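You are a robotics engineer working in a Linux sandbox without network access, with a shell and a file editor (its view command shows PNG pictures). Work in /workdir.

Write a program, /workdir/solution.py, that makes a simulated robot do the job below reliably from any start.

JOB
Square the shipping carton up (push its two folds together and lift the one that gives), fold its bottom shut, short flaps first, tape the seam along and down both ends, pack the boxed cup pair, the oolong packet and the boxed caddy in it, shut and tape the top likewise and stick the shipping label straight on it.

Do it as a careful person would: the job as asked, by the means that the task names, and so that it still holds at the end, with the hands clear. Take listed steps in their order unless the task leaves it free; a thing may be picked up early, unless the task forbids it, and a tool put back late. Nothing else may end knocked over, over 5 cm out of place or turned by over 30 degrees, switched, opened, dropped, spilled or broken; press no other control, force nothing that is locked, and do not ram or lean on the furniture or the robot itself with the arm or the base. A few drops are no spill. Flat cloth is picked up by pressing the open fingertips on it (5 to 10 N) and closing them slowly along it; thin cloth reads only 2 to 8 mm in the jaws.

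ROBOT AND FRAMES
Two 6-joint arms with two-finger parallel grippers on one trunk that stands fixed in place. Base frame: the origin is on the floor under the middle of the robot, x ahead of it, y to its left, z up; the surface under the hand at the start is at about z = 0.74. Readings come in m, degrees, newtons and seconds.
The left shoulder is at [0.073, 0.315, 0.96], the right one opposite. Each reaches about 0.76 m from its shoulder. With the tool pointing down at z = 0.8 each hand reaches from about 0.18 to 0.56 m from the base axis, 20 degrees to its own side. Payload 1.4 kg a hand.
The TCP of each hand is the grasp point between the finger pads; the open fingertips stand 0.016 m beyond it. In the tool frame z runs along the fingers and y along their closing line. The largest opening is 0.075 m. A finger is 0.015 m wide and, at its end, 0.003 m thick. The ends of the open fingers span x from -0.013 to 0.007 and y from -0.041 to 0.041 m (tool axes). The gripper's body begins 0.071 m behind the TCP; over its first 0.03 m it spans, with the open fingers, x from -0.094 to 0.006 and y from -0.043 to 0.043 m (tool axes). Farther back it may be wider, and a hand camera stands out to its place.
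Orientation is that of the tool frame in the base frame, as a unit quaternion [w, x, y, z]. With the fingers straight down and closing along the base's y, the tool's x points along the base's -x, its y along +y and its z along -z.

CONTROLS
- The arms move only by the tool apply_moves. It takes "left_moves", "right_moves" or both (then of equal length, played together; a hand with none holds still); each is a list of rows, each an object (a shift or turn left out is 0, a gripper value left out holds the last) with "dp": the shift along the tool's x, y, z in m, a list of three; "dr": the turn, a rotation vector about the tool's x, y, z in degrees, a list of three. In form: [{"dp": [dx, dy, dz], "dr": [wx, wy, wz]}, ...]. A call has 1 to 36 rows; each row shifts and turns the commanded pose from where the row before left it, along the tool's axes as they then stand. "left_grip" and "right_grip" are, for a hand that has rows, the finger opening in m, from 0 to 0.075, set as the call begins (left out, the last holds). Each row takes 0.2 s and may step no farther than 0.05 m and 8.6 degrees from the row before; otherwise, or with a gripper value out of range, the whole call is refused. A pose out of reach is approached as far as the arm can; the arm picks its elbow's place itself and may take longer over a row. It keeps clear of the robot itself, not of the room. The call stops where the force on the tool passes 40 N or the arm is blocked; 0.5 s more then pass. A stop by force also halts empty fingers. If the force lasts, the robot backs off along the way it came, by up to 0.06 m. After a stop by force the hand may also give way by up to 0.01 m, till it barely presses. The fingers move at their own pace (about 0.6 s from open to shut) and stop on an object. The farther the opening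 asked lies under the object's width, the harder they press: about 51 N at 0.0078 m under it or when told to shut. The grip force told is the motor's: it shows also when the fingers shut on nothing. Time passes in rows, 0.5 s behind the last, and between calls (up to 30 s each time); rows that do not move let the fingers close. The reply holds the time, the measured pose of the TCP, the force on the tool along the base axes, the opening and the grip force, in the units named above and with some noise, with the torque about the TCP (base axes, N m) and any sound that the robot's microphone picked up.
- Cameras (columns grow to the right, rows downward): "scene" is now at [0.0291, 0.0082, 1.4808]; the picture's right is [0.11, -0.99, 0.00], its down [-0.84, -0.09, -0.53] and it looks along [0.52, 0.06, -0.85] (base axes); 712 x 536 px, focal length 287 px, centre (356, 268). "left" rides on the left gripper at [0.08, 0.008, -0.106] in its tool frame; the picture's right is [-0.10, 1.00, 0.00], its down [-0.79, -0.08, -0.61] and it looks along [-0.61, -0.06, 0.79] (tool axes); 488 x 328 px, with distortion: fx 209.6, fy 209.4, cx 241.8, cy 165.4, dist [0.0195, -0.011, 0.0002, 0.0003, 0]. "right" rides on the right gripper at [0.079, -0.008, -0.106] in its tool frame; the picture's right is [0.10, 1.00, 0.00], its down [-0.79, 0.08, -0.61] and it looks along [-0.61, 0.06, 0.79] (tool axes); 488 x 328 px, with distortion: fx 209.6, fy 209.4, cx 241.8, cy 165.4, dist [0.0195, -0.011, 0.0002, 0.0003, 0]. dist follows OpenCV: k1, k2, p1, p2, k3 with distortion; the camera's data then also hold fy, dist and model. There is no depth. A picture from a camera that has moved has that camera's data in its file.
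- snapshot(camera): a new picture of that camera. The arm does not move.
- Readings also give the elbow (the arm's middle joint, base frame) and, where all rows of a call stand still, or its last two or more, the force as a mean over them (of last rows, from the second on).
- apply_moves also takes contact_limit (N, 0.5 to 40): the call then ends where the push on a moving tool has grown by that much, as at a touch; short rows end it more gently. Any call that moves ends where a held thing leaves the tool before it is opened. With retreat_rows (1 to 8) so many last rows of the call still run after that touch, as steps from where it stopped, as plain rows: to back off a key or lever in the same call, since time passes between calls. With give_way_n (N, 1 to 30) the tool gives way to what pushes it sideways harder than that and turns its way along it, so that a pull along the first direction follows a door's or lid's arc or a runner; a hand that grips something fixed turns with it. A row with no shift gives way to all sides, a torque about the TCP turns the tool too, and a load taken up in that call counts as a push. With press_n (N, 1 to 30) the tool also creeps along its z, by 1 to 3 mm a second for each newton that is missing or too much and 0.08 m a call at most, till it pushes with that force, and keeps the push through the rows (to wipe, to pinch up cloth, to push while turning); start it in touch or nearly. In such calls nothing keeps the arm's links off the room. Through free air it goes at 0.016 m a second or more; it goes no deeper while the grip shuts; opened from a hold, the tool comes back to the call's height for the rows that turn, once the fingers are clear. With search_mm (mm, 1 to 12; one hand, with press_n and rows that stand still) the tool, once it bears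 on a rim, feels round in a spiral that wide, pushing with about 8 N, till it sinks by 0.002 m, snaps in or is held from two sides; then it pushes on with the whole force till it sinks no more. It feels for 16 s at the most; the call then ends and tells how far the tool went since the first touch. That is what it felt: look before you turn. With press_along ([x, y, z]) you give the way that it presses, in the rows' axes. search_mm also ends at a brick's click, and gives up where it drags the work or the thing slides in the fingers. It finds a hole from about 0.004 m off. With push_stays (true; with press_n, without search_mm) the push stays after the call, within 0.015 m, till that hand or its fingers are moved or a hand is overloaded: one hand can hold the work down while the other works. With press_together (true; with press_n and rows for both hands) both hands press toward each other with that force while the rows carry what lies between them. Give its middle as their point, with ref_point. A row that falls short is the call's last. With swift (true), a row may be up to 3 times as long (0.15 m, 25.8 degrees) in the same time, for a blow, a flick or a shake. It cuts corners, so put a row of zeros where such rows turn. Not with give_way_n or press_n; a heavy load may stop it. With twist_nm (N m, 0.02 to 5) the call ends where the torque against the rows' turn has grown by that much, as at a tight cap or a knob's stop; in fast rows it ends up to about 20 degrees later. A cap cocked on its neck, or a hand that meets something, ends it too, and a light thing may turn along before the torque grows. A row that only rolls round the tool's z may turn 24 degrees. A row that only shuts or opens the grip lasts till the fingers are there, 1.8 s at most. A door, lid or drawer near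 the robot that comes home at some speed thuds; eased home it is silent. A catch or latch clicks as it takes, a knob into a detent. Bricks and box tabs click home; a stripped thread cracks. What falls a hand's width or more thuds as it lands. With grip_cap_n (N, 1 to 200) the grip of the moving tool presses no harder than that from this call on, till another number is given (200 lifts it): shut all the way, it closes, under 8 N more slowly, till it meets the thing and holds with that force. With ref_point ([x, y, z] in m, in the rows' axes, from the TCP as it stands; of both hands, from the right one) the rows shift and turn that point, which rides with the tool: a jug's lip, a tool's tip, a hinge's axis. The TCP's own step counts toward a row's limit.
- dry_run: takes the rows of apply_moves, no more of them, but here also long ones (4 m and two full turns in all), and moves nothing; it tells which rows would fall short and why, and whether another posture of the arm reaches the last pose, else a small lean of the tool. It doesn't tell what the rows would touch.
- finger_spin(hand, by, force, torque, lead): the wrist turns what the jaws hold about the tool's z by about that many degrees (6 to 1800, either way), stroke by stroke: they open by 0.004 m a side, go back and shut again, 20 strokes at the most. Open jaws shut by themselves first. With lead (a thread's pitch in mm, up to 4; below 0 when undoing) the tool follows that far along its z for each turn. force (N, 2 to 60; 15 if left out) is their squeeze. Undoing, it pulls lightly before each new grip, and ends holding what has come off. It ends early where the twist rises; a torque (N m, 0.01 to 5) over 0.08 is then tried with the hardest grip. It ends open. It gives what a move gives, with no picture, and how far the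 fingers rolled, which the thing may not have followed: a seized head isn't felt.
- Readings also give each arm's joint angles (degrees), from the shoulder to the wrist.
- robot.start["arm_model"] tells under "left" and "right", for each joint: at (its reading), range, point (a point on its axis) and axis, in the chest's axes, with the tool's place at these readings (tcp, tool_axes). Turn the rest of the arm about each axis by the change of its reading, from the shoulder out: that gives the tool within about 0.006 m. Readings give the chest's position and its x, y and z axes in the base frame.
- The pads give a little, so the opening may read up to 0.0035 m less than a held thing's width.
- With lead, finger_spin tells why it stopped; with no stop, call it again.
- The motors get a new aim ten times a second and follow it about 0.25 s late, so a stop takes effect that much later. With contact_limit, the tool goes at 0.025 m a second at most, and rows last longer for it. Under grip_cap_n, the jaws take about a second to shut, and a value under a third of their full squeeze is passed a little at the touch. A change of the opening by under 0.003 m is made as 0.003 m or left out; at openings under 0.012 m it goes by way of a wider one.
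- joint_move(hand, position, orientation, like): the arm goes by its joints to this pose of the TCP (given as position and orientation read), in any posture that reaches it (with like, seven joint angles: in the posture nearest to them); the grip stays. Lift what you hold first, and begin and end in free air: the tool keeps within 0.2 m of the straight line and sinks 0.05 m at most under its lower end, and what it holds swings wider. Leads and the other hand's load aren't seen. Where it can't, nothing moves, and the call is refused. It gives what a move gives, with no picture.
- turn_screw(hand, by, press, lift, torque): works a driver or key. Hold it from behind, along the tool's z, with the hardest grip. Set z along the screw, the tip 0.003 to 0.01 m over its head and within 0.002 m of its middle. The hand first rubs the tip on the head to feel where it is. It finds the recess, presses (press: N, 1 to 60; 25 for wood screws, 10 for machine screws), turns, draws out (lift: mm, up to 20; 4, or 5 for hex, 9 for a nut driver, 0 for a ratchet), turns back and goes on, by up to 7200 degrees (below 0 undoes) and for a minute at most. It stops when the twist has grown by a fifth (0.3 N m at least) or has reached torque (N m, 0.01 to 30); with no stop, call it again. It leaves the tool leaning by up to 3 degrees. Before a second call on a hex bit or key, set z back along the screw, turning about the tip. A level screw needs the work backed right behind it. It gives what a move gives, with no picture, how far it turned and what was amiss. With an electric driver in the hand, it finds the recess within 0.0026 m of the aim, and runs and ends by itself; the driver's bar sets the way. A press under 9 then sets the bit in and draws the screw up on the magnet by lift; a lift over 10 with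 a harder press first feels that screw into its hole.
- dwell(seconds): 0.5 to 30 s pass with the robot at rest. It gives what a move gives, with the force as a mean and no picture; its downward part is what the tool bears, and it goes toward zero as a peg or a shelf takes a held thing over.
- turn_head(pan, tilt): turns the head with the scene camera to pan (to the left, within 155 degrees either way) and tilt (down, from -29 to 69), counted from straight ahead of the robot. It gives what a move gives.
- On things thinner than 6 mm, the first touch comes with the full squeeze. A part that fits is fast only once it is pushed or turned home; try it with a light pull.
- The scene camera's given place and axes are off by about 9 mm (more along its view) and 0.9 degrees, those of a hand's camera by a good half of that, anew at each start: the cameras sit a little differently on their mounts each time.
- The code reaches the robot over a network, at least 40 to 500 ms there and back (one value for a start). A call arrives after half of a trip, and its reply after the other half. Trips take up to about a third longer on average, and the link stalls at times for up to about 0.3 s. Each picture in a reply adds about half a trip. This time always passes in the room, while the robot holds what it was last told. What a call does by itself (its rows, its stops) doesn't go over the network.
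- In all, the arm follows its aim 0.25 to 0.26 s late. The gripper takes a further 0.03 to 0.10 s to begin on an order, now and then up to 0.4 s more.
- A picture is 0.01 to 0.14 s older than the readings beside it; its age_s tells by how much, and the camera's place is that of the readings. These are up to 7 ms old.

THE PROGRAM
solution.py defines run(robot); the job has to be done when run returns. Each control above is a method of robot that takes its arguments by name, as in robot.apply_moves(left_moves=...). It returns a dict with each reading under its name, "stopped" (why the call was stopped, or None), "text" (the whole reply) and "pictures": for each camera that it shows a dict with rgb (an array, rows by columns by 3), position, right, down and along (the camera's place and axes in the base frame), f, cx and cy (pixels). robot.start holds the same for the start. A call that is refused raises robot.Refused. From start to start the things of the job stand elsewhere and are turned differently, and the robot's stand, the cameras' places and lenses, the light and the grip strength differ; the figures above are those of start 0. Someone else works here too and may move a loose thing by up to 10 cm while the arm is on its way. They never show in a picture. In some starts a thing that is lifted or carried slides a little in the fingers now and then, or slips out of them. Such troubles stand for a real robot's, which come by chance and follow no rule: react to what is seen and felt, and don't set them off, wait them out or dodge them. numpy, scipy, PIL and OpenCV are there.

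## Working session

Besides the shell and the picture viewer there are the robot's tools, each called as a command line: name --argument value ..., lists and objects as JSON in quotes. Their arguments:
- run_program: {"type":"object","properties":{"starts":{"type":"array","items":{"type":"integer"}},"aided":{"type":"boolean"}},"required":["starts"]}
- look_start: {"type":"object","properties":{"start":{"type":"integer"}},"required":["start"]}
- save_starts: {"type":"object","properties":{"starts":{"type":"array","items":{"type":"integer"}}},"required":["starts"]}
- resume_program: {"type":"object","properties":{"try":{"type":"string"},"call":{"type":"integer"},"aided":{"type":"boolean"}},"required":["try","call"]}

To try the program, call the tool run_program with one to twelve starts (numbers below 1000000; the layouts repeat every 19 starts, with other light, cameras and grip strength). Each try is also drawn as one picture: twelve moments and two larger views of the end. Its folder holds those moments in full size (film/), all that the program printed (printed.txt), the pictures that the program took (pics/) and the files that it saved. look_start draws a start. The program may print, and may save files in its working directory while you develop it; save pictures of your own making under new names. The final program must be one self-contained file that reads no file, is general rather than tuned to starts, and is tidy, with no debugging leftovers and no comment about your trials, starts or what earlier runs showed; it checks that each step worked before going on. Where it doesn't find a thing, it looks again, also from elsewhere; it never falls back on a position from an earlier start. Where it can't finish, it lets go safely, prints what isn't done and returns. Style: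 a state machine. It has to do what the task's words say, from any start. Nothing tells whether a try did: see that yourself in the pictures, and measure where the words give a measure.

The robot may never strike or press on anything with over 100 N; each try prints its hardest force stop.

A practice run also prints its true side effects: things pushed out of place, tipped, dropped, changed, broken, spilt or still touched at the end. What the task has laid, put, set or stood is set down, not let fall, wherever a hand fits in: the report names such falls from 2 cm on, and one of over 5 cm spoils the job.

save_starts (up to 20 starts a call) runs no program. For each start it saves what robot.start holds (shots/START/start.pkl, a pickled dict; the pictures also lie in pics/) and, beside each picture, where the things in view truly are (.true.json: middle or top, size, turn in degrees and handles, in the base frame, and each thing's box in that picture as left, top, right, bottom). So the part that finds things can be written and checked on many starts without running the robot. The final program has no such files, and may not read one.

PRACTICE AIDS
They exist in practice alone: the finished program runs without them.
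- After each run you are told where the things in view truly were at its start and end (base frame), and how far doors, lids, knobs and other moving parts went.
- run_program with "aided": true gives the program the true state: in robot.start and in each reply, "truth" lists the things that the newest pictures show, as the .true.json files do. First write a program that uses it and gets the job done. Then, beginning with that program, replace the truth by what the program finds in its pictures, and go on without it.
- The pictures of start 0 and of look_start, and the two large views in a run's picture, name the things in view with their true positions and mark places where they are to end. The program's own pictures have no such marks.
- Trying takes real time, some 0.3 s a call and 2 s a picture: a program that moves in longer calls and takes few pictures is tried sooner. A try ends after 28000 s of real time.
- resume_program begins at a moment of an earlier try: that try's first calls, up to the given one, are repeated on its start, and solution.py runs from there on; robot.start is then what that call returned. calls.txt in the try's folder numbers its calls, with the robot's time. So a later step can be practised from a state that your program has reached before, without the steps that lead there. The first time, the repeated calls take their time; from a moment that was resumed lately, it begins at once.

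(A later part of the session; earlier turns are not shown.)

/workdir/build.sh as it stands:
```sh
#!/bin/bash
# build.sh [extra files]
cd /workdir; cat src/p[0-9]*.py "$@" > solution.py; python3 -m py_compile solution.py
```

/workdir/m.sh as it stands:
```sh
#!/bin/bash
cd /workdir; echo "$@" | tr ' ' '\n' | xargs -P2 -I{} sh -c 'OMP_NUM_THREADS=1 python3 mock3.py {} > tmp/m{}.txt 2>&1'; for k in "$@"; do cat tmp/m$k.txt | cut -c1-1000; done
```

```bash
cd /workdir && cat src/p9*
```

```text
# ---------------------------------------------------------------- the job

SQUARE_ON = (0, 8, -8, 16)                     # headings of the carton for squaring and folding, best first

# The roller's way for taping: place along the seam, height, lean of the gun, push along the seam and downward, step.
TAIL = -.044
TAPE_ON = ((-.1145, TAIL, 0, 0, 0, .006), (-.1145, TAIL, 0, 5, 0, .006), (-.1145, -.018, 0, 4.5, 0, .006),
           (-.1145, .003, 0, 2.5, 0, .005), (-.11, .016, 0, 1, 0, .005), (-.09, .022, 0, 0, 0, .005),
           (-.088, .0175, 0, 0, 7, .006), (-.05, .0175, 2, 0, 8, .008), (-.015, .0175, 5, 0, 8, .008))
TAPE_OFF = ((.02, .0175, 18, 0, 7, .008), (.05, .0175, 30, 0, 7, .008), (.08, .0175, 42, 0, 7, .008),
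            (.092, .0175, 45, 0, 6, .004), (.105, .0175, 48, 0, 3, .004), (.118, .014, 50, 0, 1, .005))
TAPE_ROUND = ((.124, -.002, 52, 0, 0, .005), (.1145, -.006, 54, -4, 0, .006), (.1145, -.018, 54, -4.5, 0, .005))
TAPE_DOWN = ((.1145, TAIL, 54, -4.5, 0, .006),)


class Job(Worker):
    """The state machine.  Each state is a method that returns the next state, or raises Setback to be tried again."""

    TRIES = 4
    STEPS = {'survey': 'finding the things', 'square': 'squaring the carton', 'fold_bottom': 'folding the bottom',
             'tape_bottom': 'taping the bottom', 'pack': 'packing', 'fold_top': 'folding the top',
             'tape_top': 'taping the top', 'label': 'labelling', 'tidy': 'putting the tape gun back'}

    def __init__(self, robot):
        super().__init__(robot)
        self.state, self.setbacks = 'survey', collections.Counter()
        self.gun_home, self.jammed = None, False
        self.packed = {}

    def run(self):
        while self.state != 'done':
            self.troubles = self.setbacks[self.state]
            try:
                self.put_back()
                self.state = getattr(self, self.state)()
                self.plan.movable = set(GOODS)
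            except Exception as trouble:
                print(f'{self.STEPS[self.state]}: {trouble}')
                self.setbacks[self.state] += getattr(trouble, 'weight', 1)
                self.back_off(trouble)
                if self.setbacks[self.state] >= self.TRIES:
                    return self.give_up()
        print('the carton is packed, taped and labelled')

    def attempt(self, step, *arguments, **options):
        with contextlib.suppress(Setback, self.arms.robot.Refused):
            step(*arguments, **options)

    def back_off(self, trouble):
        """Stop pushing and draw the hands back a little."""
        for h, arm in self.arms.arm.items():
            if h in self.held and arm.load is None:
                self.lose(h)
            place, R = arm.aim
            self.attempt(self.arms.move, h, push=np.zeros(3), rows=2)
            self.attempt(self.arms.move, h, (place - .02 * R[:, 2] + .04 * UPWARD, R))
        if not isinstance(trouble, Mishap):
            self.lost.add('carton')

    def put_back(self):
        """Set down what the hands still hold, where it was taken."""
        for h, (thing, _) in list(self.held.items()):
            self.attempt(self.park, OTHER[h])
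            self.put(h, thing.pose)

    def give_up(self):
        self.attempt(self.put_back)
        for h, (thing, _) in list(self.held.items()):
            now = self.in_hand(h)
            pose, _ = self.setting(h, frame(*now.pose[0][:2], now.yaw, thing.pose[0][2]))
            self.attempt(self.arms.move, h, pose, contact_limit=12)
            self.let_go(h, now.pose)
            self.attempt(self.arms.move, h, grip=.075, rows=3)
        if self.bench:
            if self.state != 'tidy':
                self.attempt(self.tidy)
            self.attempt(self.park)
        print('not done:', ', '.join(list(self.STEPS.values())[list(self.STEPS).index(self.state):]))

    def survey(self):
        self.bench = Bench(self.eyes, *self.eyes.calibrate())
        self.plan = Planner(self.eyes, self.bench)
        self.gun_home = self.bench.things['tape gun'].pose
        return 'square'

    # ---- squaring

    def lower_wall(self, site):
        return on(site, frame(0, Carton.V * cos(self.carton.shape[0]), 0, TABLE))

    def squaring(self, site):
        wall = self.lower_wall(site)
        yield {'left': stop_pose(wall, .02, .008), 'right': nudging(wall, 2, .012)}
        yield {'left': stop_pose(wall), 'right': fork(wall, 90)}
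        yield {'left': stop_pose(wall, .012, .029)}
        yield {'right': fork(wall, 140)}
        yield from (self.spindle(wall, MIDDLE[0] - TABLE, SPIN[0], out) for out in (0, .025))
        yield placed(wall, vec(*[(x, .11 + z, z + .01, .01) for x in np.linspace(-.12, .12, 7) for z in (0, .045, .09)]))

    def gauge(self):
        """Measure the angle between the walls, which only shows from the sides."""
        if not self.see('carton', self.watch(self.carton.pose[0]), 2):
            self.find('carton')

    def square(self):
        self.look_round()
        if not self.carton.flat:
            self.gauge()
        if self.carton.shape[0] < 86:
            self.prepare(self.squaring, SQUARE_ON)
            if self.carton.flat:
                self.raise_walls(self.pop_open(), 60)
            else:
                self.raise_walls(self.take_fold(), self.carton.shape[0])
            self.gauge()
        if not 86 - 2 * self.troubles <= self.carton.shape[0] < 102:
            raise Setback('the carton is not square')
        return 'fold_bottom'

    def squeeze(self, wall, angle, right, force, **how):
        """Bring the right hand to a pose, while both hands push the folds toward each other."""
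        push = force * wall[1] @ unit((0, Carton.U + Carton.V * cos(angle), -Carton.V * sin(angle)))
        self.arms.go({'left': stop_pose(wall), 'right': right}, rows=3,
                     push={'left': (*-push[:2] * max(0, 1 - 3 / force), -8), 'right': push}, **how)

    def meet_folds(self, higher):
        """Set the left fingertips on the table at the flat carton, and push it against them with the right ones.

        The carton only gives if it is pushed at the height of its creases, and it rocks if the right fold is pushed down.
        Gives the frame of the lower long wall as each hand has felt it.
        """
        arms = self.arms

        def beside(lift):
            wall = self.lower_wall(self.site)
            return {'left': stop_pose(wall, lift, .004), 'right': nudging(wall, 2, .012, lift + higher)}

        def felt(hand, pose):
            return shifted(wall, wall[1] @ ((arms[hand].pose[0] - pose[0]) @ wall[1] * (0, 1, 1)))

        self.approach('carton', lambda: beside(.025), dict.fromkeys(HANDS, 0))
        wall = self.lower_wall(self.site)
        arms.go(beside(0), step=.006)
        arms.move('left', rows=3, push=-7 * UPWARD)
        gap = (arms['left'].pose[0] - stop_pose(wall)[0]) @ wall[1][:, 1]
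        goal, off = nudging(wall, 2, -gap - .001, higher), 0
        for _ in range(5):
            arms.move('right', raised(nudging(wall, 2, .013, higher), -off), push=np.zeros(3), rows=2)
            arms.move('right', raised(goal, -off), step=.0025)
            arms.stay(rows=4, push={'left': wall[1] @ (0, -3, -7), 'right': wall[1] @ (0, 6, .5)})
            error = arms['right'].pose[0][2] - goal[0][2]
            off += error
            if abs(error) < .002:
                break
        return {'left': felt('left', stop_pose(wall)), 'right': felt('right', nudging(wall, 2))}

    def pop_open(self):
        """Squeeze the flat carton's folds and lift the right one.  Gives the frame of the wall that stays on the table."""
        felt = self.meet_folds((.0035, .005, .002)[round(self.troubles / Mishap.weight) % 3])
        if np.linalg.norm(felt['left'][0] - felt['right'][0]) > .016:
            raise Mishap('the fingertips have missed the folds')

        def lift(*stages):
            for angle, force in stages:
                self.squeeze(felt['left'], angle, nudging(felt['right'], angle), force)

        lift((8, 10))
        flat = self.span()
        lift((8, 14), (9, 17), (14, 14), (22, 12), (32, 10))
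        if not .006 < flat - self.span() < .026:
            lift((20, 6), (8, 4), (2, 2))
            raise Mishap('the carton has not opened')
        lift((45, 6), (60, 4))
        return felt['left']

    def take_fold(self):
        """Take a half open carton by its folds.  Gives the frame of the wall that lies on the table."""
        def beside(back):
            wall, angle = self.lower_wall(self.site), self.carton.shape[0]
            return {'left': stop_pose(wall, back / 2, .004), 'right': fork(wall, angle, back)}

        self.approach('carton', lambda: beside(.04), {'left': 0, 'right': .035})
        self.arms.go(beside(0), step=.007)
        return self.lower_wall(self.site)

    def raise_walls(self, wall, start):
        """With the upper fold between the right fingers, bend the walls beyond square and ease them back."""
        arms = self.arms
        for angle, force in ((45, 6), (60, 4), (75, 3), (90, 3), (110, 2)):
            if angle > start:
                self.squeeze(wall, angle, fork(wall, angle), force, grip={'right': .035})
        arms.go({'left': stop_pose(wall, .012, .029), 'right': fork(wall, 118)}, push={'left': np.zeros(3), 'right': -5 * UPWARD})
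        arms.move('left', on(wall, tips((0, .215, .137), Ry(-18) @ Rx(-25) @ DOWN)), step=.025)
        arms.move('right', *[fork(wall, a) for a in np.linspace(118, 136, 5)], push=-3 * UPWARD)
        arms.wait(1.5 if start < 75 else .5)
        arms.move('right', *[fork(wall, a) for a in np.linspace(130, 88, 6)], push=np.zeros(3))
        arms.move('right', fork(wall, 88, .05))
        self.expect(carton_pose(frame(*wall[0][:2], heading(wall[1][:, 0])), 0), [88] + [0] * 8)

    # ---- folding

    def folding(self, site):
        turns = 3 if self.carton.taped else 1
        deck, (first, second) = self.deck(site, turns), HANDS if turns == 1 else HANDS[::-1]
        for poses in ({first: blade(first, -.022, .14, .058, 10, .075, 0), second: blade(second, -.018, .14, .058, 15, 0, 0)},
                      {first: blade(first, -.022, .1, 0, 15, .075), second: blade(second, .034, .1, 0)},
                      {first: blade(first, -.022, .1, 0, 66, .024)}, {first: near_flap(first, 5)},
                      {first: near_flap(first, 91), second: far_flap(second, -15, .13)}, {second: far_flap(second, 86)}):
            yield {h: on(deck, pose) for h, pose in poses.items()}
        yield placed(deck, FOOTPRINT + (0, 0, Carton.FLAP, .01))
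        arm = self.arms[first]
        yield .6 + arm.leeway(arm.strained(arm.ik(on(deck, near_flap(first, 91)))[0], -14 * UPWARD)) / .02

    def fold_bottom(self):
        if self.turns == 0 and self.carton.shape[0] < 78:
            return 'square'
        while self.turns != 1:
            self.roll(self.folding, SQUARE_ON, -1 if self.turns else 1)
        if self.carton.limp and self.carton.shape[0] < 82:
            self.slide(self.site)
        self.fold_flaps(*HANDS)
        return 'tape_bottom'

    def fold_top(self):
        self.fold_flaps(*HANDS[::-1])
        return 'tape_top'

    def bend_flaps(self, left, right, far, near):
        end = self.turns // 2
        self.bench.things['carton'] = self.carton.folded(end, left, right, *((near, far) if end else (far, near)))

    def find_deck(self, hand):
        if not self.see('carton', self.views(hand)):
            raise Setback('the carton has slid from under the hand')
        return self.deck()

    def fold_flaps(self, first, second):
        """Fold both short flaps in, then the near long flap, then the far one."""
        arms = self.arms
        self.prepare(self.folding, SQUARE_ON)
        bends = self.carton.shape[1:].reshape(2, 4)[self.turns // 2]
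        if bends.max() < 30 and (self.jammed or bends[2:].max() > 3.5):
            self.spread_flaps()

        def blades(y, z, roll=10, back=0.):
            return {first: on(self.deck(), blade(first, -.022, y, z, roll, .075, back)),
                    second: on(self.deck(), blade(second, -.018, y, z, 15, 0, back))}

        self.approach('carton', lambda: blades(.135, .058), {first: .075, second: 0})
        deck = self.deck()
        inward = {h: deck[1] @ v for h, v in mirrored(0, -2, -1).items()}
        for way in (((.1, .058), (.08, .055)), ((.07, .051), (.055, .037))):
            arms.go(*[blades(*place) for place in way], step=.01, push=inward)
            if max(np.linalg.norm((arms[h].pose[0] - arms[h].aim[0])[:2]) for h in HANDS) > .022:
                arms.go(blades(.135, .06), push=dict.fromkeys(HANDS, np.zeros(3)))
                self.jammed = True
                raise Setback('the short flaps have jammed')
        arms.go(blades(.052, .012), blades(.1, 0, 15, .04), step=.01, push=dict.fromkeys(HANDS, -8 * UPWARD))

        # The second hand changes to the far side of its flap, to make room for the near long flap.
        for places, push in ((((-.018, .06, .035, 0), (.008, .075, .055, 0), (.034, .07, .052, 0)), 0),
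                             (((.034, .055, .03, 0), (.034, .1, 0, .04)), -8)):
            arms.move(second, *[on(deck, blade(second, x, y, z, back=back)) for x, y, z, back in places], push=push * UPWARD)

        # The first hand rolls, so that its upper finger leans the near long flap over its short flap, and leaves.
        for roll, width in ((30, .067), (45, .05), (58, .034), (66, .024)):
            arms.move(first, on(deck, blade(first, -.022, .1, 0, roll, width)), rows=3, grip=width)
        arms.wait(4)
        arms.go({first: on(deck, blade(first, -.027, .1, .003, 35, .07)), second: arms[second].aim}, rows=3, grip={first: .07},
                push={first: np.zeros(3), second: -12 * UPWARD})
        arms.move(first, *[on(deck, blade(first, -.027, y, z, 30, .07)) for y, z in ((.12, .02), (.165, .045))])
        self.bend_flaps(95, 95, 0, 27)

        arms.travel({first: on(deck, near_flap(first, 0))}, self.bench.room(), {first: 0})
        arms.settle(first)
        deck = self.find_deck(first)
        self.push_flap(first, -1, lambda bend: on(deck, near_flap(first, bend)), 25, 76)
        away = [shifted(arms[second].aim, deck[1] @ (x, SIDE[second] * y, z)) for x, y, z in ((.005, .01, .03), (.01, .07, .07))]
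        arms.move(second, *away, push=np.zeros(3))
        arms.move(first, on(deck, near_flap(first, 91)), step=.01, push=-12 * UPWARD)
        self.bend_flaps(90, 90, 0, 90)

        if arms[first].pose[0][2] < arms[first].aim[0][2] - .02:
            raise Setback('the fingertips have slid off the near flap')
        deck = self.find_deck(second)
        arms.move(second, *[on(deck, far_flap(second, -15, y)) for y in (.13, .06)], step=.02)
        arms.settle(second)
        self.push_flap(second, 1, lambda bend: on(deck, far_flap(second, bend)), 0, 86)
        arms.wait(8)
        arms.go(*[{first: on(deck, near_flap(first, bend)), second: on(deck, far_flap(second, bend))} for bend in (70, 45, 30)],
< truncated lines 292-326 >
...or) > .035:
                raise Setback('the carton has slid from under the hand')
            place = arms[hand].pose[0] - (arms[other].pose[0] - anchor) * (.5, .5, 0)
            bend = bends[np.linalg.norm(((place - arc) @ axes)[:, ::2], axis=1).argmin()]
            if bend >= end:
                return
            force = np.clip(force + np.clip((aim - bend - 3) / 4, -1.5, 2), 4, 15)

    # ---- taping

    def taping(self, site):
        deck, gun, arm = self.deck(site), self.bench.things['tape gun'], self.arms['right']

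        def with_gun():
            for left, places in ((holding_down(0), ((.1145, TAIL, 54), (.124, .002, 52), (.105, .0175, 48), (.15, -.04, 35))),
                                 (bridging(0), ((-.15, 0, 3), (-.132, TAIL, 0), (-.015, .0175, 5)))):
                for place in places:
                    F = on(deck, roller(*place))
                    yield from (Gun(F), {'left': on(deck, left), 'right': on(F, TAPING_GRIP)}, placed(F, GUN_DOTS))
            yield {'left': on(deck, bridging(.075))}
            yield {'right': on(on(deck, roller(.16, .05, 20)), TAPING_GRIP)}

        yield with_gun(), self.plan.work_room('tape gun')
        carton = self.carton_room(site)
        for lift in (0, .055):
            yield carton.gap(np.vstack(arm.ball_groups(arm.ik(raised(on(gun.pose, TAPING_GRIP), lift))[0], .05))) / .02

    def tape_bottom(self):
        if self.turns != 1:
            return 'fold_bottom'
        self.tape_seam()
        return 'pack'

    def tape_top(self):
        self.tape_seam()
        return 'label'

    def tape_seam(self):
        """Tape up the right end, along the seam and down the left end, while the left hand holds the flaps shut."""
        arms, drift = self.arms, np.zeros(3)
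        self.prepare(self.taping, (55, 60, 50, 65, 45), with_gun=True)
        self.take('right', 'tape gun', TAPING_GRIP)

        def gun_at(*place):
            return on(on(self.deck(), shifted(roller(*place), -drift)), self.held['right'][1])

        def run(way):
            """Wherever the roller does not press, its aim is moved against its drift.  Gives how much too high it ends."""
            for y, z, lean, along, down, step in way:
                free = vec(1, not along, not down)
                drift[:] *= free
                if not arms.move('right', gun_at(y, z, lean), step=step, rows=3, push=deck[1] @ (0, along, -down)):
                    raise Setback('the tape gun was stopped')
                off = on(inverse(deck), self.in_hand('right').pose)[0] - (0, y, z)
                drift[:] = np.clip(drift + .6 * free * off, -.012, .012)
            return off[2]

        self.travel({'right': gun_at(-.15, 0, 3)})
        self.approach('carton', lambda: {'left': on(self.deck(), bridging(.075))}, {'left': .07})
        for z, width, force in ((.032, .07, 3), (.018, .05, 9), (.006, .035, 15)):
            arms.move('left', on(self.deck(), bridging(z)), step=.007, grip=width, push=-force * UPWARD)
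        self.bend_flaps(90, 90, 90, 90)
        self.see('carton', self.views('right'))
        self.check_hold('right', 'left')
        if apart(self.held['right'][1], self.taken['right'], .012, 6) > 1 + self.troubles / 2:
            raise Mishap('the tape gun has slid in the fingers')
        arms['right'].point, deck = inverse(self.held['right'][1])[0], self.deck()
        arms.move('right', gun_at(-.132, TAIL, 0))
        arms.settle('right')
        run(TAPE_ON)
        arms.move('left', shifted(arms['left'].aim, deck[1] @ (0, .02, .025)), push=np.zeros(3))
        arms.move('left', (arms['left'].aim[0] + deck[1] @ (.05, 0, 0), on(deck, holding_down(0))[1]), on(deck, holding_down(.03)),
                  step=.025, grip=0)
        arms.settle('left')
        arms.move('left', on(deck, holding_down(.006)), step=.008)
        for force in (7, 13):
            arms.move('left', rows=2, push=-force * UPWARD)
        run(TAPE_OFF)
        for _ in range(3):
            if run(TAPE_ROUND) < .012:
                break
        for _ in range(3):
            if run(TAPE_DOWN) < .007:
                break
        for lean in (45, 37, 30, 24):
            arms.heard.clear()
            arms.move('right', gun_at(*TAPE_DOWN[0][:2], lean), turn=3, push=deck[1] @ (0, -3, 0))
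            if 'snap' in arms.heard:
                break
        arms.move('right', gun_at(.15, -.04, lean), step=.01, push=np.zeros(3))
        arms.move('left', on(deck, holding_down(.05)), push=np.zeros(3))
        self.park('left')
        arms.move('right', gun_at(.16, .05, 20))
        self.put('right', self.held['right'][0].pose)
        self.check_tape()

    def check_tape(self):
        """Look for tape along the seam and on both ends, if need be from a second side."""
        views = []
        for elevation, azimuth in ((35, 100), (22, 70)):
            views += self.watch(self.deck()[0], elevation, azimuth)
            if not self.see('carton', views):
                raise Setback('the flaps are not shut')
            deck = self.deck()
            marks = {'the seam': tape_marks(views, raised(deck, LID), np.arange(-.09, .1, .01))}
            for h, s in SIDE.items():
                marks[f'the {h} end'] = tape_marks(views, on(deck, (vec(0, s * END, 0), Rx(-90 * s))), s * np.arange(.004, .03, .003))
            bare = [name for name, rows in marks.items() if rows.sum() < .8 * len(rows)]
            if not bare and min(map(len, marks.values())) > 3:
                break
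        if bare:
            raise Setback('tape is missing on ' + ' and '.join(bare))
        self.carton.taped += 1

    # ---- packing

    def slot(self, name, site):
        """The pose of the hand that sets a good down in the carton."""
        y, z, azimuth, tilt, aside = PACKING[name]
        return on(site, (vec(0, y + aside, TABLE + 2 * Carton.BOARD + z + GOODS[name][1][2] + .005), pointing(azimuth, tilt)))

    def over_slot(self, name, pose):
        """That pose lifted till the good is above the flaps, and tilted if the arm needs it."""
        lifted = raised(pose, 2 * Carton.WALL + Carton.FLAP + .01 - PACKING[name][1])
        return self.arms['left'].nearest(lambda tilt, _: on(lifted, (np.zeros(3), Ry(tilt))), (2, 0), need=4)

    def packing(self, site):
        carton = self.carton.at(carton_pose(site, 3))
        yield from ({'left': raised(self.slot(name, site), .12)} for name in GOODS)
        for name in GOODS:
            yield carton
            yield {'left': raised(self.slot(name, site), .005)}
        yield from ({'left': self.over_slot(name, self.slot(name, site))} for name in GOODS)
        name = list(GOODS)[len(self.packed)]
        yield max(.3, self.plan.packing_grip(name, self.bench.room('carton', *GOODS) + carton.boxes())[1])

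    def pack(self):
        yaws = (-10, 0, -20, -30)
        while self.turns < 3:
            self.roll(*((lambda site: self.gripping(site, 2), (0, 10, -10)) if self.turns < 2 else (self.packing, yaws)))
        for name in list(GOODS)[len(self.packed):]:
            if name in self.lost and self.fallen_in(name) and not self.fetch(name):
                continue
            for enough in (.3, .3, .2, 0):
                self.prepare(self.packing, yaws)
                grip, ease = self.plan.packing_grip(name)
                if ease >= enough and not self.bench.things[name].toppled:
                    break
                self.move_aside(name, self.packing_space())
            else:
                raise Setback(f'there is no room to take the {name}')
            self.pack_good(name, grip)
        return 'fold_top'

    def packing_space(self):
        return self.plan.judge(self.packing(self.site), self.bench.room('carton', *GOODS))[1]

    def contents(self):
        return [good.at(on(self.site, good.pose)) for good in self.packed.values()]

    def count_in(self, name):
        """Note a good as packed, with its place in the carton."""
        good = self.bench.things[name]
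        self.packed[name], self.bench.things[name] = good.at(on(inverse(self.site), good.pose)), None

    def pack_good(self, name, grip):
        arms = self.arms
        self.take('left', name, grip)

        def place():
            return on(self.slot(name, self.site), inverse(grip))

        def tool(lift):
            return raised(on(place(), self.held['left'][1]), lift)

        top = self.over_slot(name, tool(0))
        self.travel({'left': top})
        self.check_hold('left')
        self.see('carton', self.views('left'))
        arms.move('left', tool(.035))
        arms.settle('left')
        pose = tool(.005)
        arms.move('left', pose, step=.005)
        self.let_go('left', place())
        arms.move('left', grip=min(.075, arms['left'].width + .012), rows=3)
        arms.move('left', raised(pose, .1), top)
        view = self.eyes.look('left')
        coloured, visible = overlap(self.bench.things[name], view, [self.carton.near_side(view)])
        if coloured < .45 or visible < .1:
            self.lost.add(name)
            raise Mishap(f'the {name} is not in its place')
        self.count_in(name)

    def fallen_in(self, name):
        """Whether a lost good is seen inside the carton."""
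        self.park()
        self.see('carton', self.views())
        self.travel({'left': self.over_slot(name, self.slot(name, self.site))}, {'left': .075})
        view, best = self.eyes.look('left'), None
        for level in [TABLE + 2 * Carton.BOARD] + [below.pose[0][2] + below.half[2] for below in self.contents()]:
            good = find_good(name, view, [self.carton.near_side(view)], level)
            if good is None or (abs(on(inverse(self.site), good.pose)[0][:2]) > (Carton.V, Carton.U)).any():
                continue
            core = placed(good.pose, good.dots() * (.8, .8, .6, 0))
            if all(Room(other.boxes()).gap(core) > 0 for other in self.contents()) and (not best or good.match > best.match):
                best = self.bench.things[name] = good
        return best is not None

    def fetch(self, name):
        """Lift a fallen good out of the carton, to pack it anew.  False if the hand does not fit in and the good may stay."""
        good = self.bench.things[name]
        grip, ease = self.plan.inner_grip(name, self.contents())
        if ease > -.3:
            place = self.plan.parking(good, grip, self.packing_space())
            self.take('left', name, grip)
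            self.lost.discard(name)
            self.put('left', place)
            return True
        if good.pose[0][2] + good.half[2] > self.deck()[0][2] - Carton.BOARD:
            raise Setback(f'the {name} has fallen into the carton and stands out of it')
        print(f'the {name} has fallen into the carton where the hand does not fit in')
        self.lost.discard(name)
        self.count_in(name)
        return False

    # ---- the label

    def labelling(self, site):
        deck = self.deck(site)
        yield {'right': on(deck, laying(35, z=.03))}
        yield {'right': on(deck, laying(4, -.06, .03)), 'left': on(deck, rubbing(.03, .04))}
        yield {'left': on(deck, rubbing(-.04, 0))}
        yield Room(Gun(self.gun_home).boxes()).gap(placed(site, FOOTPRINT + (0, 0, .78, 0))) / .03

    def label(self):
        self.prepare(self.labelling, (5, -3, 13, 21))
        self.peel_label()
        self.stick_label(self.aim_label())
        label = Thing('label', 'white', on(self.deck(), frame(LABEL_X, 0, 90, LID)), [LABEL])
        views = self.watch(self.deck()[0], 50)
        self.see('carton', views)
        label = fit(label, views, label.on_table(15, 8))
        if label.match < .5 or abs(wrap(label.yaw - self.carton.yaw, 90)) > 5:
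            print('not done: the label is not seen to lie straight on the carton')
        return 'tidy'

    def peel_label(self):
        """Pinch the label's free end and draw it off the feeder."""
        arms, label = self.arms, label_on(self.bench.things['label feeder'])

        def pinch(x, z):
            return on(label.pose, tips((x - .052, 0, z), pinching(0, 25)))

        self.travel({'right': pinch(-.025, 0)}, {'right': .03})
        arms.settle('right')
        arms.move('right', pinch(.014, -.001), step=.005)
        arms.settle('right')
        arms.move('right', grip=0, rows=5, grip_cap_n=15)
        for x, z, step in ((.004, .015, .004), (-.02, .04, .006), (-.08, .07, .01)):
            arms.move('right', pinch(x, z), step=step)
        if overlap(label.at(shifted(label.pose, .02 * label.pose[1][:, 0])), self.eyes.look())[0] > .45:
            raise Setback('the label has stayed on the feeder')

    def aim_label(self):
        """Hold the label over the carton.  Gives the deck frame, shifted and turned against the way it sits in the fingers."""
        arms, label = self.arms, Thing('label', 'white', HANGING, [LABEL])
        arms['right'].load = placed(HANGING, label.dots()) + (0, 0, 0, .015)
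        try:
            self.travel({'right': on(self.deck(), laying(35, z=.03))})
        finally:
            arms['right'].load = None
        arms.settle('right')
        views, label = self.views('right'), label.at(on(arms['right'].aim, HANGING))
        self.see('carton', views)
        if overlap(label, views[0])[0] < .3:
            raise Setback('the label is not in the fingers')
        found = fit(label, views[:1], vec(5, 6, 2, 3, 3, 5), reach=.015)
        off, skew = on(inverse(label.pose), found.pose) if found.match > .6 else BASE
        return on(self.deck(), on(frame(LABEL_X + off[1], 0, -rotvec(skew)[2]), frame(-LABEL_X, 0, 0)))

    def stick_label(self, aimed):
        """Lay the label down from its free end, hold it with the left hand while the right lets go, and press it on."""
        arms, deck = self.arms, self.deck()
        arms.move('right', on(aimed, laying(35, z=.03)))
        arms.settle('right')
        arms.move('right', *[on(aimed, laying(angle)) for angle in (35, 28, 20, 12, 4)], step=.005)
        self.travel({'left': on(deck, rubbing(.03, .035))}, {'left': .03})
        arms.settle('left')
        arms.move('left', on(deck, rubbing(.03, .002)), step=.008)
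        arms.move('left', on(deck, rubbing(.03, 0)), rows=3, push=-6 * UPWARD)
        arms.move('right', on(aimed, laying(4, z=.005)), rows=3, grip=.014)
        arms.move('right', on(aimed, laying(4, -.02, .004)), step=.004)
        arms.move('right', on(aimed, laying(4, -.06, .03)))
        for y in (.01, -.015, -.04):
            arms.move('left', raised(arms['left'].aim, .012), on(deck, rubbing(y, .012)), push=np.zeros(3))
            arms.move('left', on(deck, rubbing(y, 0)), rows=4, hold=2, push=-6 * UPWARD)
        arms.move('left', on(deck, rubbing(0, .06)), push=np.zeros(3))

    def tidy(self):
        self.look_round()
        if apart(self.bench.things['tape gun'].pose, self.gun_home, .015, 8) > 1:
            self.move_gun(self.gun_home)
        self.park()
        return 'done'


def run(robot):
    Job(robot).run()
```

```bash
cd /workdir && (./build.sh; nohup ./m.sh 0 1 2 3 4 5 6 8 9 10 11 12 13 14 15 16 17 18 > tmp/mockall.txt 2>&1 &) ; sed -n 288,330p src/p9_job.py; cat src/p8_worker.py
```

```text
        arms.settle(second)
        self.push_flap(second, 1, lambda bend: on(deck, far_flap(second, bend)), 0, 86)
        arms.wait(8)
        arms.go(*[{first: on(deck, near_flap(first, bend)), second: on(deck, far_flap(second, bend))} for bend in (70, 45, 30)],
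                push=dict.fromkeys(HANDS, np.zeros(3)))
        arms.go({h: shifted(arms[h].aim, deck[1] @ v) for h, v in mirrored(0, .08, .03).items()}, step=.025)
        self.bend_flaps(88, 88, 52, 52)
        if not self.see('carton', self.watch(deck[0])):
            raise Setback('the flaps are not folded in')

    def spread_flaps(self):
        """Bend both long flaps outward, so that the short ones pass between them."""
        arms, self.jammed = self.arms, False

        def inside(bend, lift=0.):
            return {h: spreading(arms[h], self.deck(), bend, lift) for h in HANDS}

        self.approach('carton', lambda: inside(20, .05), dict.fromkeys(HANDS, 0))
        arms.go(inside(20), step=.008)
        for force in (2, 4, 6, 8):
            outward = {h: SIDE[h] * self.deck()[1][:, 0] for h in HANDS}
            arms.go(inside(-14), step=.006, rows=3, push={h: force * outward[h] for h in HANDS})
            if sum((arms[h].aim[0] - arms[h].pose[0]) @ outward[h] for h in HANDS) < .003:
                break
        arms.go(inside(15), push=dict.fromkeys(HANDS, np.zeros(3)))
        arms.go(inside(15, .06))

    def push_flap(self, hand, side, pose_at, bend, end):
        """Push the near (-1) or far (1) long flap in, no harder than needed, while the other hand holds the carton."""
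        arms, other, axes = self.arms, OTHER[hand], self.deck()[1]
        arms.move(hand, pose_at(bend), step=.008)
        anchor, force, aim, bends = arms[other].pose[0], 6, bend, np.arange(-10, 100, 2.)
        arc = vec(*[pose_at(b)[0] for b in bends])
        for _ in range(14):
            aim = max(aim, min(bend + 14, end + 6))
            push = force * vec(-side * cos(bend + 12), 0, -sin(bend + 12))
            arms.go({hand: pose_at(aim), other: arms[other].aim}, step=.006, rows=2,
                    push={hand: axes @ push, other: axes @ (-1.1 * push[0], 0, -14)})
            if np.linalg.norm(arms[other].pose[0] - anchor) > .035:
                raise Setback('the carton has slid from under the hand')
            place = arms[hand].pose[0] - (arms[other].pose[0] - anchor) * (.5, .5, 0)
            bend = bends[np.linalg.norm(((place - arc) @ axes)[:, ::2], axis=1).argmin()]
            if bend >= end:

# ---------------------------------------------------------------- looking and handling

FOOTPRINT = vec(*itertools.product((-.075, .075), (-.1, .1), (0,), (0,)))
GUN_DOTS, UPWARD = Gun(frame(0, 0, 0)).dots(), vec(0, 0, 1)
CREEP = .008                                   # fingertips go so far before flat card follows them


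class Worker:
    """Keeps track of the things of the job, and moves them about."""

    def __init__(self, robot):
        self.arms = Arms(robot)
        self.eyes = Eyes(robot, self.arms)
        self.bench = self.plan = self.gun_rest = None
        self.held = {}                         # by hand: a thing, and the tool's pose in its frame
        self.taken = {}                        # by hand: that pose before anything slid
        self.lost = set()                      # things that have to be searched for
        self.missed = np.zeros(3)              # where a thing was last looked for in vain
        self.troubles = 0                      # the setbacks of the present step, which make it less choosy

    @property
    def least_ease(self):
        return -.2 * (1 + self.troubles)

    @property
    def carton(self):
        return self.bench.things['carton']

    @property
    def turns(self):
        return self.carton.turns

    @property
    def site(self):
        return frame(*self.carton.pose[0][:2], self.carton.yaw)

    def deck(self, site=None, turns=None):
        return raised(site or self.site, MIDDLE[turns or self.turns] + HINGE)

    def expect(self, pose, shape=None):
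        self.bench.things['carton'] = self.carton.at(pose, shape)

    def carton_room(self, site):
        """The carton as an obstacle, were it slid to a site."""
        return Room(self.carton.at(on(site, on(inverse(self.site), self.carton.pose))).boxes())

    def travel(self, goals, grip=None):
        self.arms.travel(goals, self.bench.room(), grip)

    def park(self, *hands):
        self.arms.park(self.bench.room(), hands or HANDS)

    # ---- looking

    def views(self, *hands):
        return [self.eyes.look(name) for name in ('scene', *hands)]

    def watch(self, target, elevation=30, azimuth=120):
        """Views of a place from the head and from both sides."""
        poses = {}
        for h in HANDS:
            poses[h] = self.plan.viewpoint(h, target, self.carton.yaw + azimuth * SIDE[h], elevation, **poses)
        self.travel(poses)
        return self.views(*HANDS)

    def others(self, name):
        return self.bench.others(name) + [self.in_hand(h) for h in self.held if self.held[h][0].name != name]

    def see(self, name, views, doubt=1):
        """Measure a thing where it is expected.  False if the views show that it is not there."""
        thing, fits = self.bench.things[name], []
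        for reach in (.018 * doubt, .007):
            fits.append(fit(thing, views, doubt * thing.on_table(10, 5), self.others(name), reach))
            if fits[0].match > .85:
                break
        found = max(fits, key=lambda each: each.match)
        if found.seen < 20:
            return True
        if len(views) > 1 and found.match < (.8 if name in GOODS else .65) and (other := self.overturned(name, views)):
            self.bench.things[name] = other
            raise Mishap(f'the {name} lies on another side')
        if found.match >= .45:
            self.bench.things[name] = found
        return found.match >= .45

    def overturned(self, name, views):
        """A thing as the views show it if it has fallen over, or None.  An open tube shears toward flat as it falls."""
        thing, others = self.bench.things[name], self.others(name)
        if name in GOODS:
            return best_of([each for each in thing.variants() if each.posture != thing.posture], views, others, .88)
        if name != 'carton' or thing.flat or self.packed:
            return None
        shape = np.r_[78 if thing.limp else 90, thing.shape[1:]]
        found = find_near([thing.at(carton_pose(self.site, turns), shape) for turns in range(3 if thing.limp else 4)
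                           if abs(turns - thing.turns) == 1] + thing.variants(), views, others, .75)
        if found is None or found.turns == thing.turns:
            return None
        if found.limp and found.turns != 1 and found.shape[0] > 90:
            site = frame(*found.pose[0][:2], found.yaw)
            return found.at(carton_pose(site, 2 - found.turns), np.r_[180 - found.shape[0], np.zeros(8)])
        return found

    def find(self, name):
        """Search for a thing, from the head and then from either hand."""
        thing = self.bench.things[name]
        for camera in ('scene', *HANDS):
            if camera in HANDS:
                self.travel({camera: self.plan.viewpoint(camera, thing.pose[0], 150 * SIDE[camera], 55, .35)})
            view = self.eyes.look(camera)
            found = None if name == 'carton' else self.bench.search(name, view)
            if found := found or find_near(thing.variants(), [view], self.others(name)):
                self.bench.things[name] = found
                self.lost.discard(name)
            if camera in HANDS:
                self.park(camera)
            if found:
                return
        raise Setback(f'the {name} is nowhere to be seen')

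    def look_round(self):
        """With the arms drawn back, see where all loose things are."""
        self.park()
        views = self.views()
        for name in ('carton', 'tape gun', *GOODS):
            if self.bench.things[name] and (name in self.lost or not self.see(name, views)):
                self.find(name)

    def approach(self, name, poses_of, grip):
        """Bring hands near a thing, and make sure that it is still there, unless a search has just confirmed that."""
        self.travel(poses_of(), grip)
        thing = self.bench.things[name]
        if not self.see(name, self.views(*grip)) or np.linalg.norm(self.bench.things[name].pose[0] - thing.pose[0]) > .018:
            confirmed = name != 'carton' and np.linalg.norm(self.missed - thing.pose[0]) < .008
            self.bench.things[name], self.missed = thing, thing.pose[0]
            if not confirmed:
                self.lost.add(name)
                raise Mishap(f'the {name} is not where it was')
        self.arms.go(poses_of())
        self.arms.settle(*grip)

    # ---- things in one hand

    def in_hand(self, hand):
        thing, grip = self.held[hand]
        return thing.at(on(self.arms[hand].pose, inverse(grip)))

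    def hold(self, hand, thing, grip):
        self.held[hand], self.arms[hand].load = (thing, grip), placed(inverse(grip), thing.dots())

    def let_go(self, hand, pose):
        thing, _ = self.held.pop(hand)
        self.bench.things[thing.name] = thing.at(pose)
        self.arms[hand].load, self.arms[hand].weight, self.arms[hand].point = None, 0., TIP

    def lose(self, hand):
        """The thing is no longer in the hand; it will be looked for below."""
        now, height = self.in_hand(hand), self.held[hand][0].pose[0][2]
        self.lost.add(now.name)
        self.let_go(hand, frame(*now.pose[0][:2], now.yaw, height))

    def check_hold(self, hand, *cameras):
        """Make sure that a hand still holds its thing, and measure how."""
        (thing, grip), arm = self.held[hand], self.arms[hand]
        if arm.width < (2 * thing.half[1] - .012 if thing.name in GOODS else .008):
            self.lose(hand)
            self.arms.move(hand, grip=arm.width + .02, rows=2)
            raise Mishap(f'the {thing.name} is not in the hand')
        views = self.views(hand, *cameras)
        carried = Thing(thing.name, thing.tint, arm.pose, thing.at(inverse(grip)).solids())
        found = fit_held(carried, views, () if thing.name in GOODS else self.others(thing.name))
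        if found.seen >= 20 and found.match >= .45:
            self.hold(hand, thing, on(grip, on(inverse(found.pose), arm.pose)))

    def take(self, hand, name, grip):
        arms, things, soft = self.arms, self.bench.things, name in GOODS
        self.approach(name, lambda: {hand: raised(on(things[name].pose, grip), .055)}, {hand: .075 if soft else .05})
        thing, pose = things[name], on(things[name].pose, grip)
        if not arms.move(hand, pose, step=.01):
            raise Setback(f'the hand was stopped over the {name}')
        arms.settle(hand)
        arms.move(hand, grip=0, rows=5, grip_cap_n=15 if soft else 200)
        self.taken[hand] = on(inverse(thing.pose), arms[hand].pose)
        self.hold(hand, thing, self.taken[hand])
        things[name], arms[hand].weight = None, 1 if soft else 4.5
        arms.move(hand, raised(pose, .03))
        self.check_hold(hand)

    def setting(self, hand, place):
        """The tool's pose that sets its thing down, and how far the thing hangs lower, which the table will undo."""
        pose = on(place, (self.held[hand][1][0], self.taken[hand][1]))
        return pose, max(0, placed(place, self.held[hand][0].dots())[:, 2].min() - placed(pose, self.arms[hand].load)[:, 2].min())

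    def put(self, hand, place, outcome=None):
        """Set the held thing down at a place, from which it may be meant to sink to some outcome."""
        arms, thing = self.arms, self.held[hand][0]
        pose, droop = self.setting(hand, place)
        self.travel({hand: raised(pose, droop + .03)})
        self.check_hold(hand)
        pose, droop = self.setting(hand, place)
        arms.move(hand, raised(pose, droop + .02))
        arms.settle(hand)
        arms.move(hand, pose, step=.005)
        self.let_go(hand, place)
        arms.move(hand, grip=min(.075, arms[hand].width + (.014 if thing.name in GOODS else .03)), rows=3)
        arms.move(hand, shifted(pose, .06 * place[1][:, 2]))
        if outcome:
            self.bench.things[thing.name] = outcome
        if not self.see(thing.name, self.views(hand)):
            self.lost.add(thing.name)

    def carry(self, hand, name, grip, place, outcome=None):
        """Move a thing to a place, after sliding the carton off if it stands in the arm's way."""
        arm, start = self.arms[hand], self.bench.things[name].pose
        space = np.vstack([balls for F in (start, place) for lift in (0, .06)
                           for balls in arm.ball_groups(arm.ik(raised(on(F, grip), lift))[0], .075 if name in GOODS else .05)])
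        if self.carton_room(self.site).gap(space) < .002:
            site, ease = self.plan.site(self.sliding(lambda F: [self.carton_room(F).gap(space) / .02]), self.site,
                                        [self.carton.yaw], self.bench.room('carton'))
            if ease < 0:
                raise (Cramped if name in GOODS else Setback)(f'the carton stands too near to the {name}')
            self.slide(site)
        self.take(hand, name, grip)
        self.put(hand, place, outcome)

    def move_gun(self, place):
        grip, ease = self.plan.plain_grip('right', 'tape gun', place)
        if ease < -1:
            raise Setback('there is no room to take the tape gun')
        self.carry('right', 'tape gun', grip, place)

    def stage_gun(self, needs, yaws, urgent):
        """Lay the gun where it can be taken for taping and leaves room for some needs, unless that had better wait."""
        things, best = self.bench.things, (-9, None)
        gun = things['tape gun']
        for rest, ease in self.plan.gun_rests():
            things['tape gun'] = gun.at(rest)
            ease = min(ease + .3, self.plan.site(self.sliding(needs), self.site, yaws)[1]) + .15 * (rest is gun.pose)
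            things['tape gun'] = gun
            if ease > best[0] + .05:
                best = ease, rest
            if ease >= .6:
                break
        if not urgent and best[0] < .6 and self.plan.site(self.sliding(needs), self.site, yaws)[1] > best[0] + .2:
            return
        if best[1] is None:
            raise Setback('there is no room to take the tape gun')
        if best[1] is not gun.pose:
            self.move_gun(best[1])
        self.gun_rest = best[1]

    def gun_moved(self):
        gun = self.bench.things['tape gun']
        return self.gun_rest is None or abs(placed(gun.pose, GUN_DOTS) - placed(self.gun_rest, GUN_DOTS)).max() > .03

    def drag(self, name, keep_free):
        """With the shut fingertips on its top, draw a good to where it is easier to grip.  False if it stays where it is."""
        arms, good = self.arms, self.bench.things[name]
        R, shift = self.plan.dragging(name, keep_free)
        if shift is None:
            return False
        self.approach(name, lambda: {'left': on_top(self.bench.things[name], R, .025)}, {'left': 0})
        start, way = on_top(self.bench.things[name], R, -.002), unit(shift)
        arms.move('left', start, step=.007)
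        arms.move('left', rows=3, push=-5 * UPWARD)
        arms.move('left', rows=2, push=4 * way - 5 * UPWARD)
        arms.move('left', shifted(start, shift + .006 * way), step=.006)
        arms.move('left', raised(arms['left'].aim, .04), push=np.zeros(3))
        self.bench.things[name] = good.at(shifted(good.pose, shift))
        self.look_round()
        return np.linalg.norm(self.bench.things[name].pose[0] - good.pose[0]) > .008

    def move_aside(self, name, keep_free):
        """Bring a good to a free place, and lay it flat if it has toppled."""
        for _ in range(3):
            if self.plan.plain_grip('left', name)[1] >= .35 or not self.drag(name, keep_free):
                break
        grip, ease = self.plan.plain_grip('left', name)
        if ease < self.least_ease:
            raise Cramped(f'there is no room to take the {name}')
        good = self.bench.things[name]
        if good.toppled:
            flat, tipped = good.tipping()
            place = self.plan.parking(flat, on(tipped, grip), keep_free)
            self.carry('left', name, grip, on(place, tipped), flat.at(place))
            return
        place = self.plan.parking(good, grip, keep_free)
        if np.linalg.norm(place[0] - good.pose[0]) > .012 or abs(wrap(heading(place[1][:, 0]) - good.yaw, 180)) > 15:
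            self.carry('left', name, grip, place)

    def clear(self, needs):
        """Move the goods out of the space that a plan takes."""
        _, space = self.plan.judge(needs, self.plan.work_room())
        for name in sorted(self.plan.in_the_way(space), key=lambda name: -min(.6, self.plan.plain_grip('left', name)[1])):
            try:
                self.move_aside(name, space)
            except Cramped:
                self.plan.movable.remove(name)
                raise

    # ---- the carton in both hands

    def holds(self, site, out=0., lift=0.):
        """Where the fingertips take the carton to slide it."""
        if self.carton.flat:
            return {h: pressing(self.arms[h], raised(site, TABLE + .004), lift) for h in HANDS}
        if self.carton.limp and self.turns % 2 == 0:
            return {h: clamping(self.arms[h], raised(site, TABLE + .055), out, lift, 35) for h in HANDS}
        standing_open = self.carton.shape[1 if self.turns == 1 else 5] < 45
        return {h: clamping(self.arms[h], self.deck(site), out, lift, 35 if standing_open else 22) for h in HANDS}

    def close_in(self, poses_of):
        """Bring both hands' fingertips to the end walls; on an open tube they are staggered so that their push squares it."""
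        stagger = .007 * self.carton.limp * self.carton.pose[1][:, 0]
        for out in (.008, 0):
            self.arms.go({h: shifted(pose, -SIDE[h] * stagger / 2) for h, pose in poses_of(out).items()}, step=.006)
            if out and self.carton.limp:
                self.arms.settle(*HANDS)

    def sliding(self, needs):
        """Some needs, with those of sliding the carton to where they are met."""
        here, dots = self.site, placed(on(inverse(self.site), self.carton.pose), self.carton.dots())

        def with_slide(site):
            yield self.plan.footing(placed(site, FOOTPRINT))
            yield from needs(site)
            for F in blend(here, site, 2)[::-1]:
                yield placed(F, dots)
                yield self.holds(F)
            yield self.holds(site, .02, .02)
            for turn in (-3, 3):
                yield from needs(on(site, frame(0, 0, turn)))
        return with_slide

    def slide(self, site):
        arms, flat = self.arms, self.carton.flat

        def pushes(F, force):
            return {h: -force * UPWARD if flat else F[1] @ (0, -SIDE[h] * force, 0) for h in HANDS}

        self.approach('carton', lambda: self.holds(self.site, .02, .02), dict.fromkeys(HANDS, 0))
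        here, stance = self.site, on(inverse(self.site), self.carton.pose)
        self.close_in(lambda out: self.holds(here, out))
        arms.stay(push=pushes(here, 5))
        way = blend(here, site, steps(here, site, .06, 15))
        for F in way:
            arms.go(self.holds(F), push=pushes(F, 5), hold=int(F is way[-1]))
        ends, lag = self.holds(site), {}
        for h, start in self.holds(here).items():
            lag[h], moved = np.clip((ends[h][0] - arms[h].pose[0]) * (1, 1, 0), -.015, .015), ends[h][0] - start[0]
            ends[h] = shifted(ends[h], flat * CREEP * moved / max(np.linalg.norm(moved), .02))
        arms.go({h: shifted(ends[h], lag[h]) for h in HANDS}, rows=3)
        arms.go(ends, rows=2, push=pushes(site, 0))
        arms.go({h: raised(ends[h], .02) for h in HANDS} if flat else self.holds(site, .02, .02), self.holds(site, .03, .05))
        self.expect(on(site, stance))

    def prepare(self, needs, yaws, with_gun=False):
        """Bring the carton to a place where some needs are met, with one of some headings, and clear that place."""
        for enough in (.8, .4, .2, .1, -9):
            self.look_round()
            if enough == .8 and (with_gun or self.gun_moved()):
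                self.stage_gun(needs, yaws, with_gun)
            ease = self.plan.judge(needs(self.site), self.plan.work_room())[0]
            if min(abs(self.carton.yaw - yaw) for yaw in yaws) > 9 or self.plan.footing(placed(self.site, FOOTPRINT)) < -1:
                ease = -9
            if ease >= enough:
                break
            site, best = self.plan.site(self.sliding(needs), self.site, yaws)
            if best < max(ease + .2, self.least_ease):
                break
            self.clear(itertools.chain(self.sliding(needs)(site), [self.holds(self.site, .02, .02)]))
            self.slide(site)
        if ease < self.least_ease:
            self.plan.movable = set(GOODS)
            raise Setback('there is no room for this work')
        self.clear(needs(self.site))

    def spindle(self, site, height, spin, out=0.):
        return {h: spinning(h, raised(site, height), spin, out) for h in HANDS}

    def span(self):
        """The distance between the two hands' fingertips."""
        return np.linalg.norm(np.subtract(*[arm.pose[0] + arm.pose[1] @ TIP for arm in self.arms.arm.values()]))

    def gripping(self, site, turns=None, way=1):
        """The needs of taking the carton up to roll it."""
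        return [self.spindle(site, MIDDLE[turns or self.turns], SPIN[way < 0], out) for out in (0, .025)]

    def rolling(self, way):
        """For stages of a quarter turn: the hands' spin, a height that keeps the carton just off the table, and its corners."""
        corners = np.vstack(self.carton.parts())
        for share in np.linspace(0, 1, 7):
            points = np.vstack([corners @ Ry(90 * (self.turns + way * np.clip(share + d, 0, 1)) - 90).T for d in (-.12, 0, .12)])
            yield np.interp(share, (0, 1), SPIN[::way]), TABLE + .014 - points[:, 2].min(), np.pad(points, ((0, 0), (0, 1)))

    def roll(self, then, yaws, way=1):
        """Give the carton a quarter turn about its length, and set it down where it suits the needs that come next."""
        self.prepare(lambda site: self.gripping(site, way=way), (0, 10, -10, 20, -20))
        arms, here, stages = self.arms, self.site, list(self.rolling(way))
        (first, last), low, high = SPIN[::way], MIDDLE[self.turns], MIDDLE[self.turns + way]
        force = 5 if self.carton.limp else 7

        def needs(F):
            yield self.plan.footing(placed(F, FOOTPRINT))
            yield from (self.spindle(F, height, spin) for spin, height, _ in stages[::3])
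            yield from (self.spindle(F, high, last, out) for out in (0, .025))
            yield np.vstack([placed(raised(F, height), points) for _, height, points in stages[::2]])
            yield placed(raised(blend(here, F, 2)[0], stages[0][1]), stages[0][2])

        def pushes(F, force):
            return {h: F[1] @ (0, -SIDE[h] * force, 0) for h in HANDS}

        site, ease = self.plan.site(lambda F: itertools.chain(needs(F), then(F)), here, yaws)
        if ease < .5:
            site, _ = self.plan.site(needs, here, (0, 10, -10))
        self.clear(needs(site))
        self.approach('carton', lambda: self.spindle(self.site, low, first, .022), dict.fromkeys(HANDS, 0))
        self.close_in(lambda out: self.spindle(self.site, low, first, out))
        arms.stay(push=pushes(self.site, force))
        width, poses = self.span(), [self.spindle(site, height, spin) for spin, height, _ in stages]
        for leg in ([self.spindle(self.site, stages[0][1], first), poses[0]], poses[1:3], poses[3:5], poses[5:]):
            arms.go(*leg, push=pushes(site, force))
            if self.span() < width - .014:
                break
        else:
            arms.go(self.spindle(site, high, last), step=.006)
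        arms.stay(push=pushes(site, 0))
        arms.go({h: shifted(arms[h].aim, site[1] @ v) for h, v in mirrored(0, .03, 0).items()})
        self.expect(carton_pose(site, self.turns + way))
        if not self.see('carton', self.watch(self.carton.pose[0]), 1.5):
            self.lost.add('carton')
```

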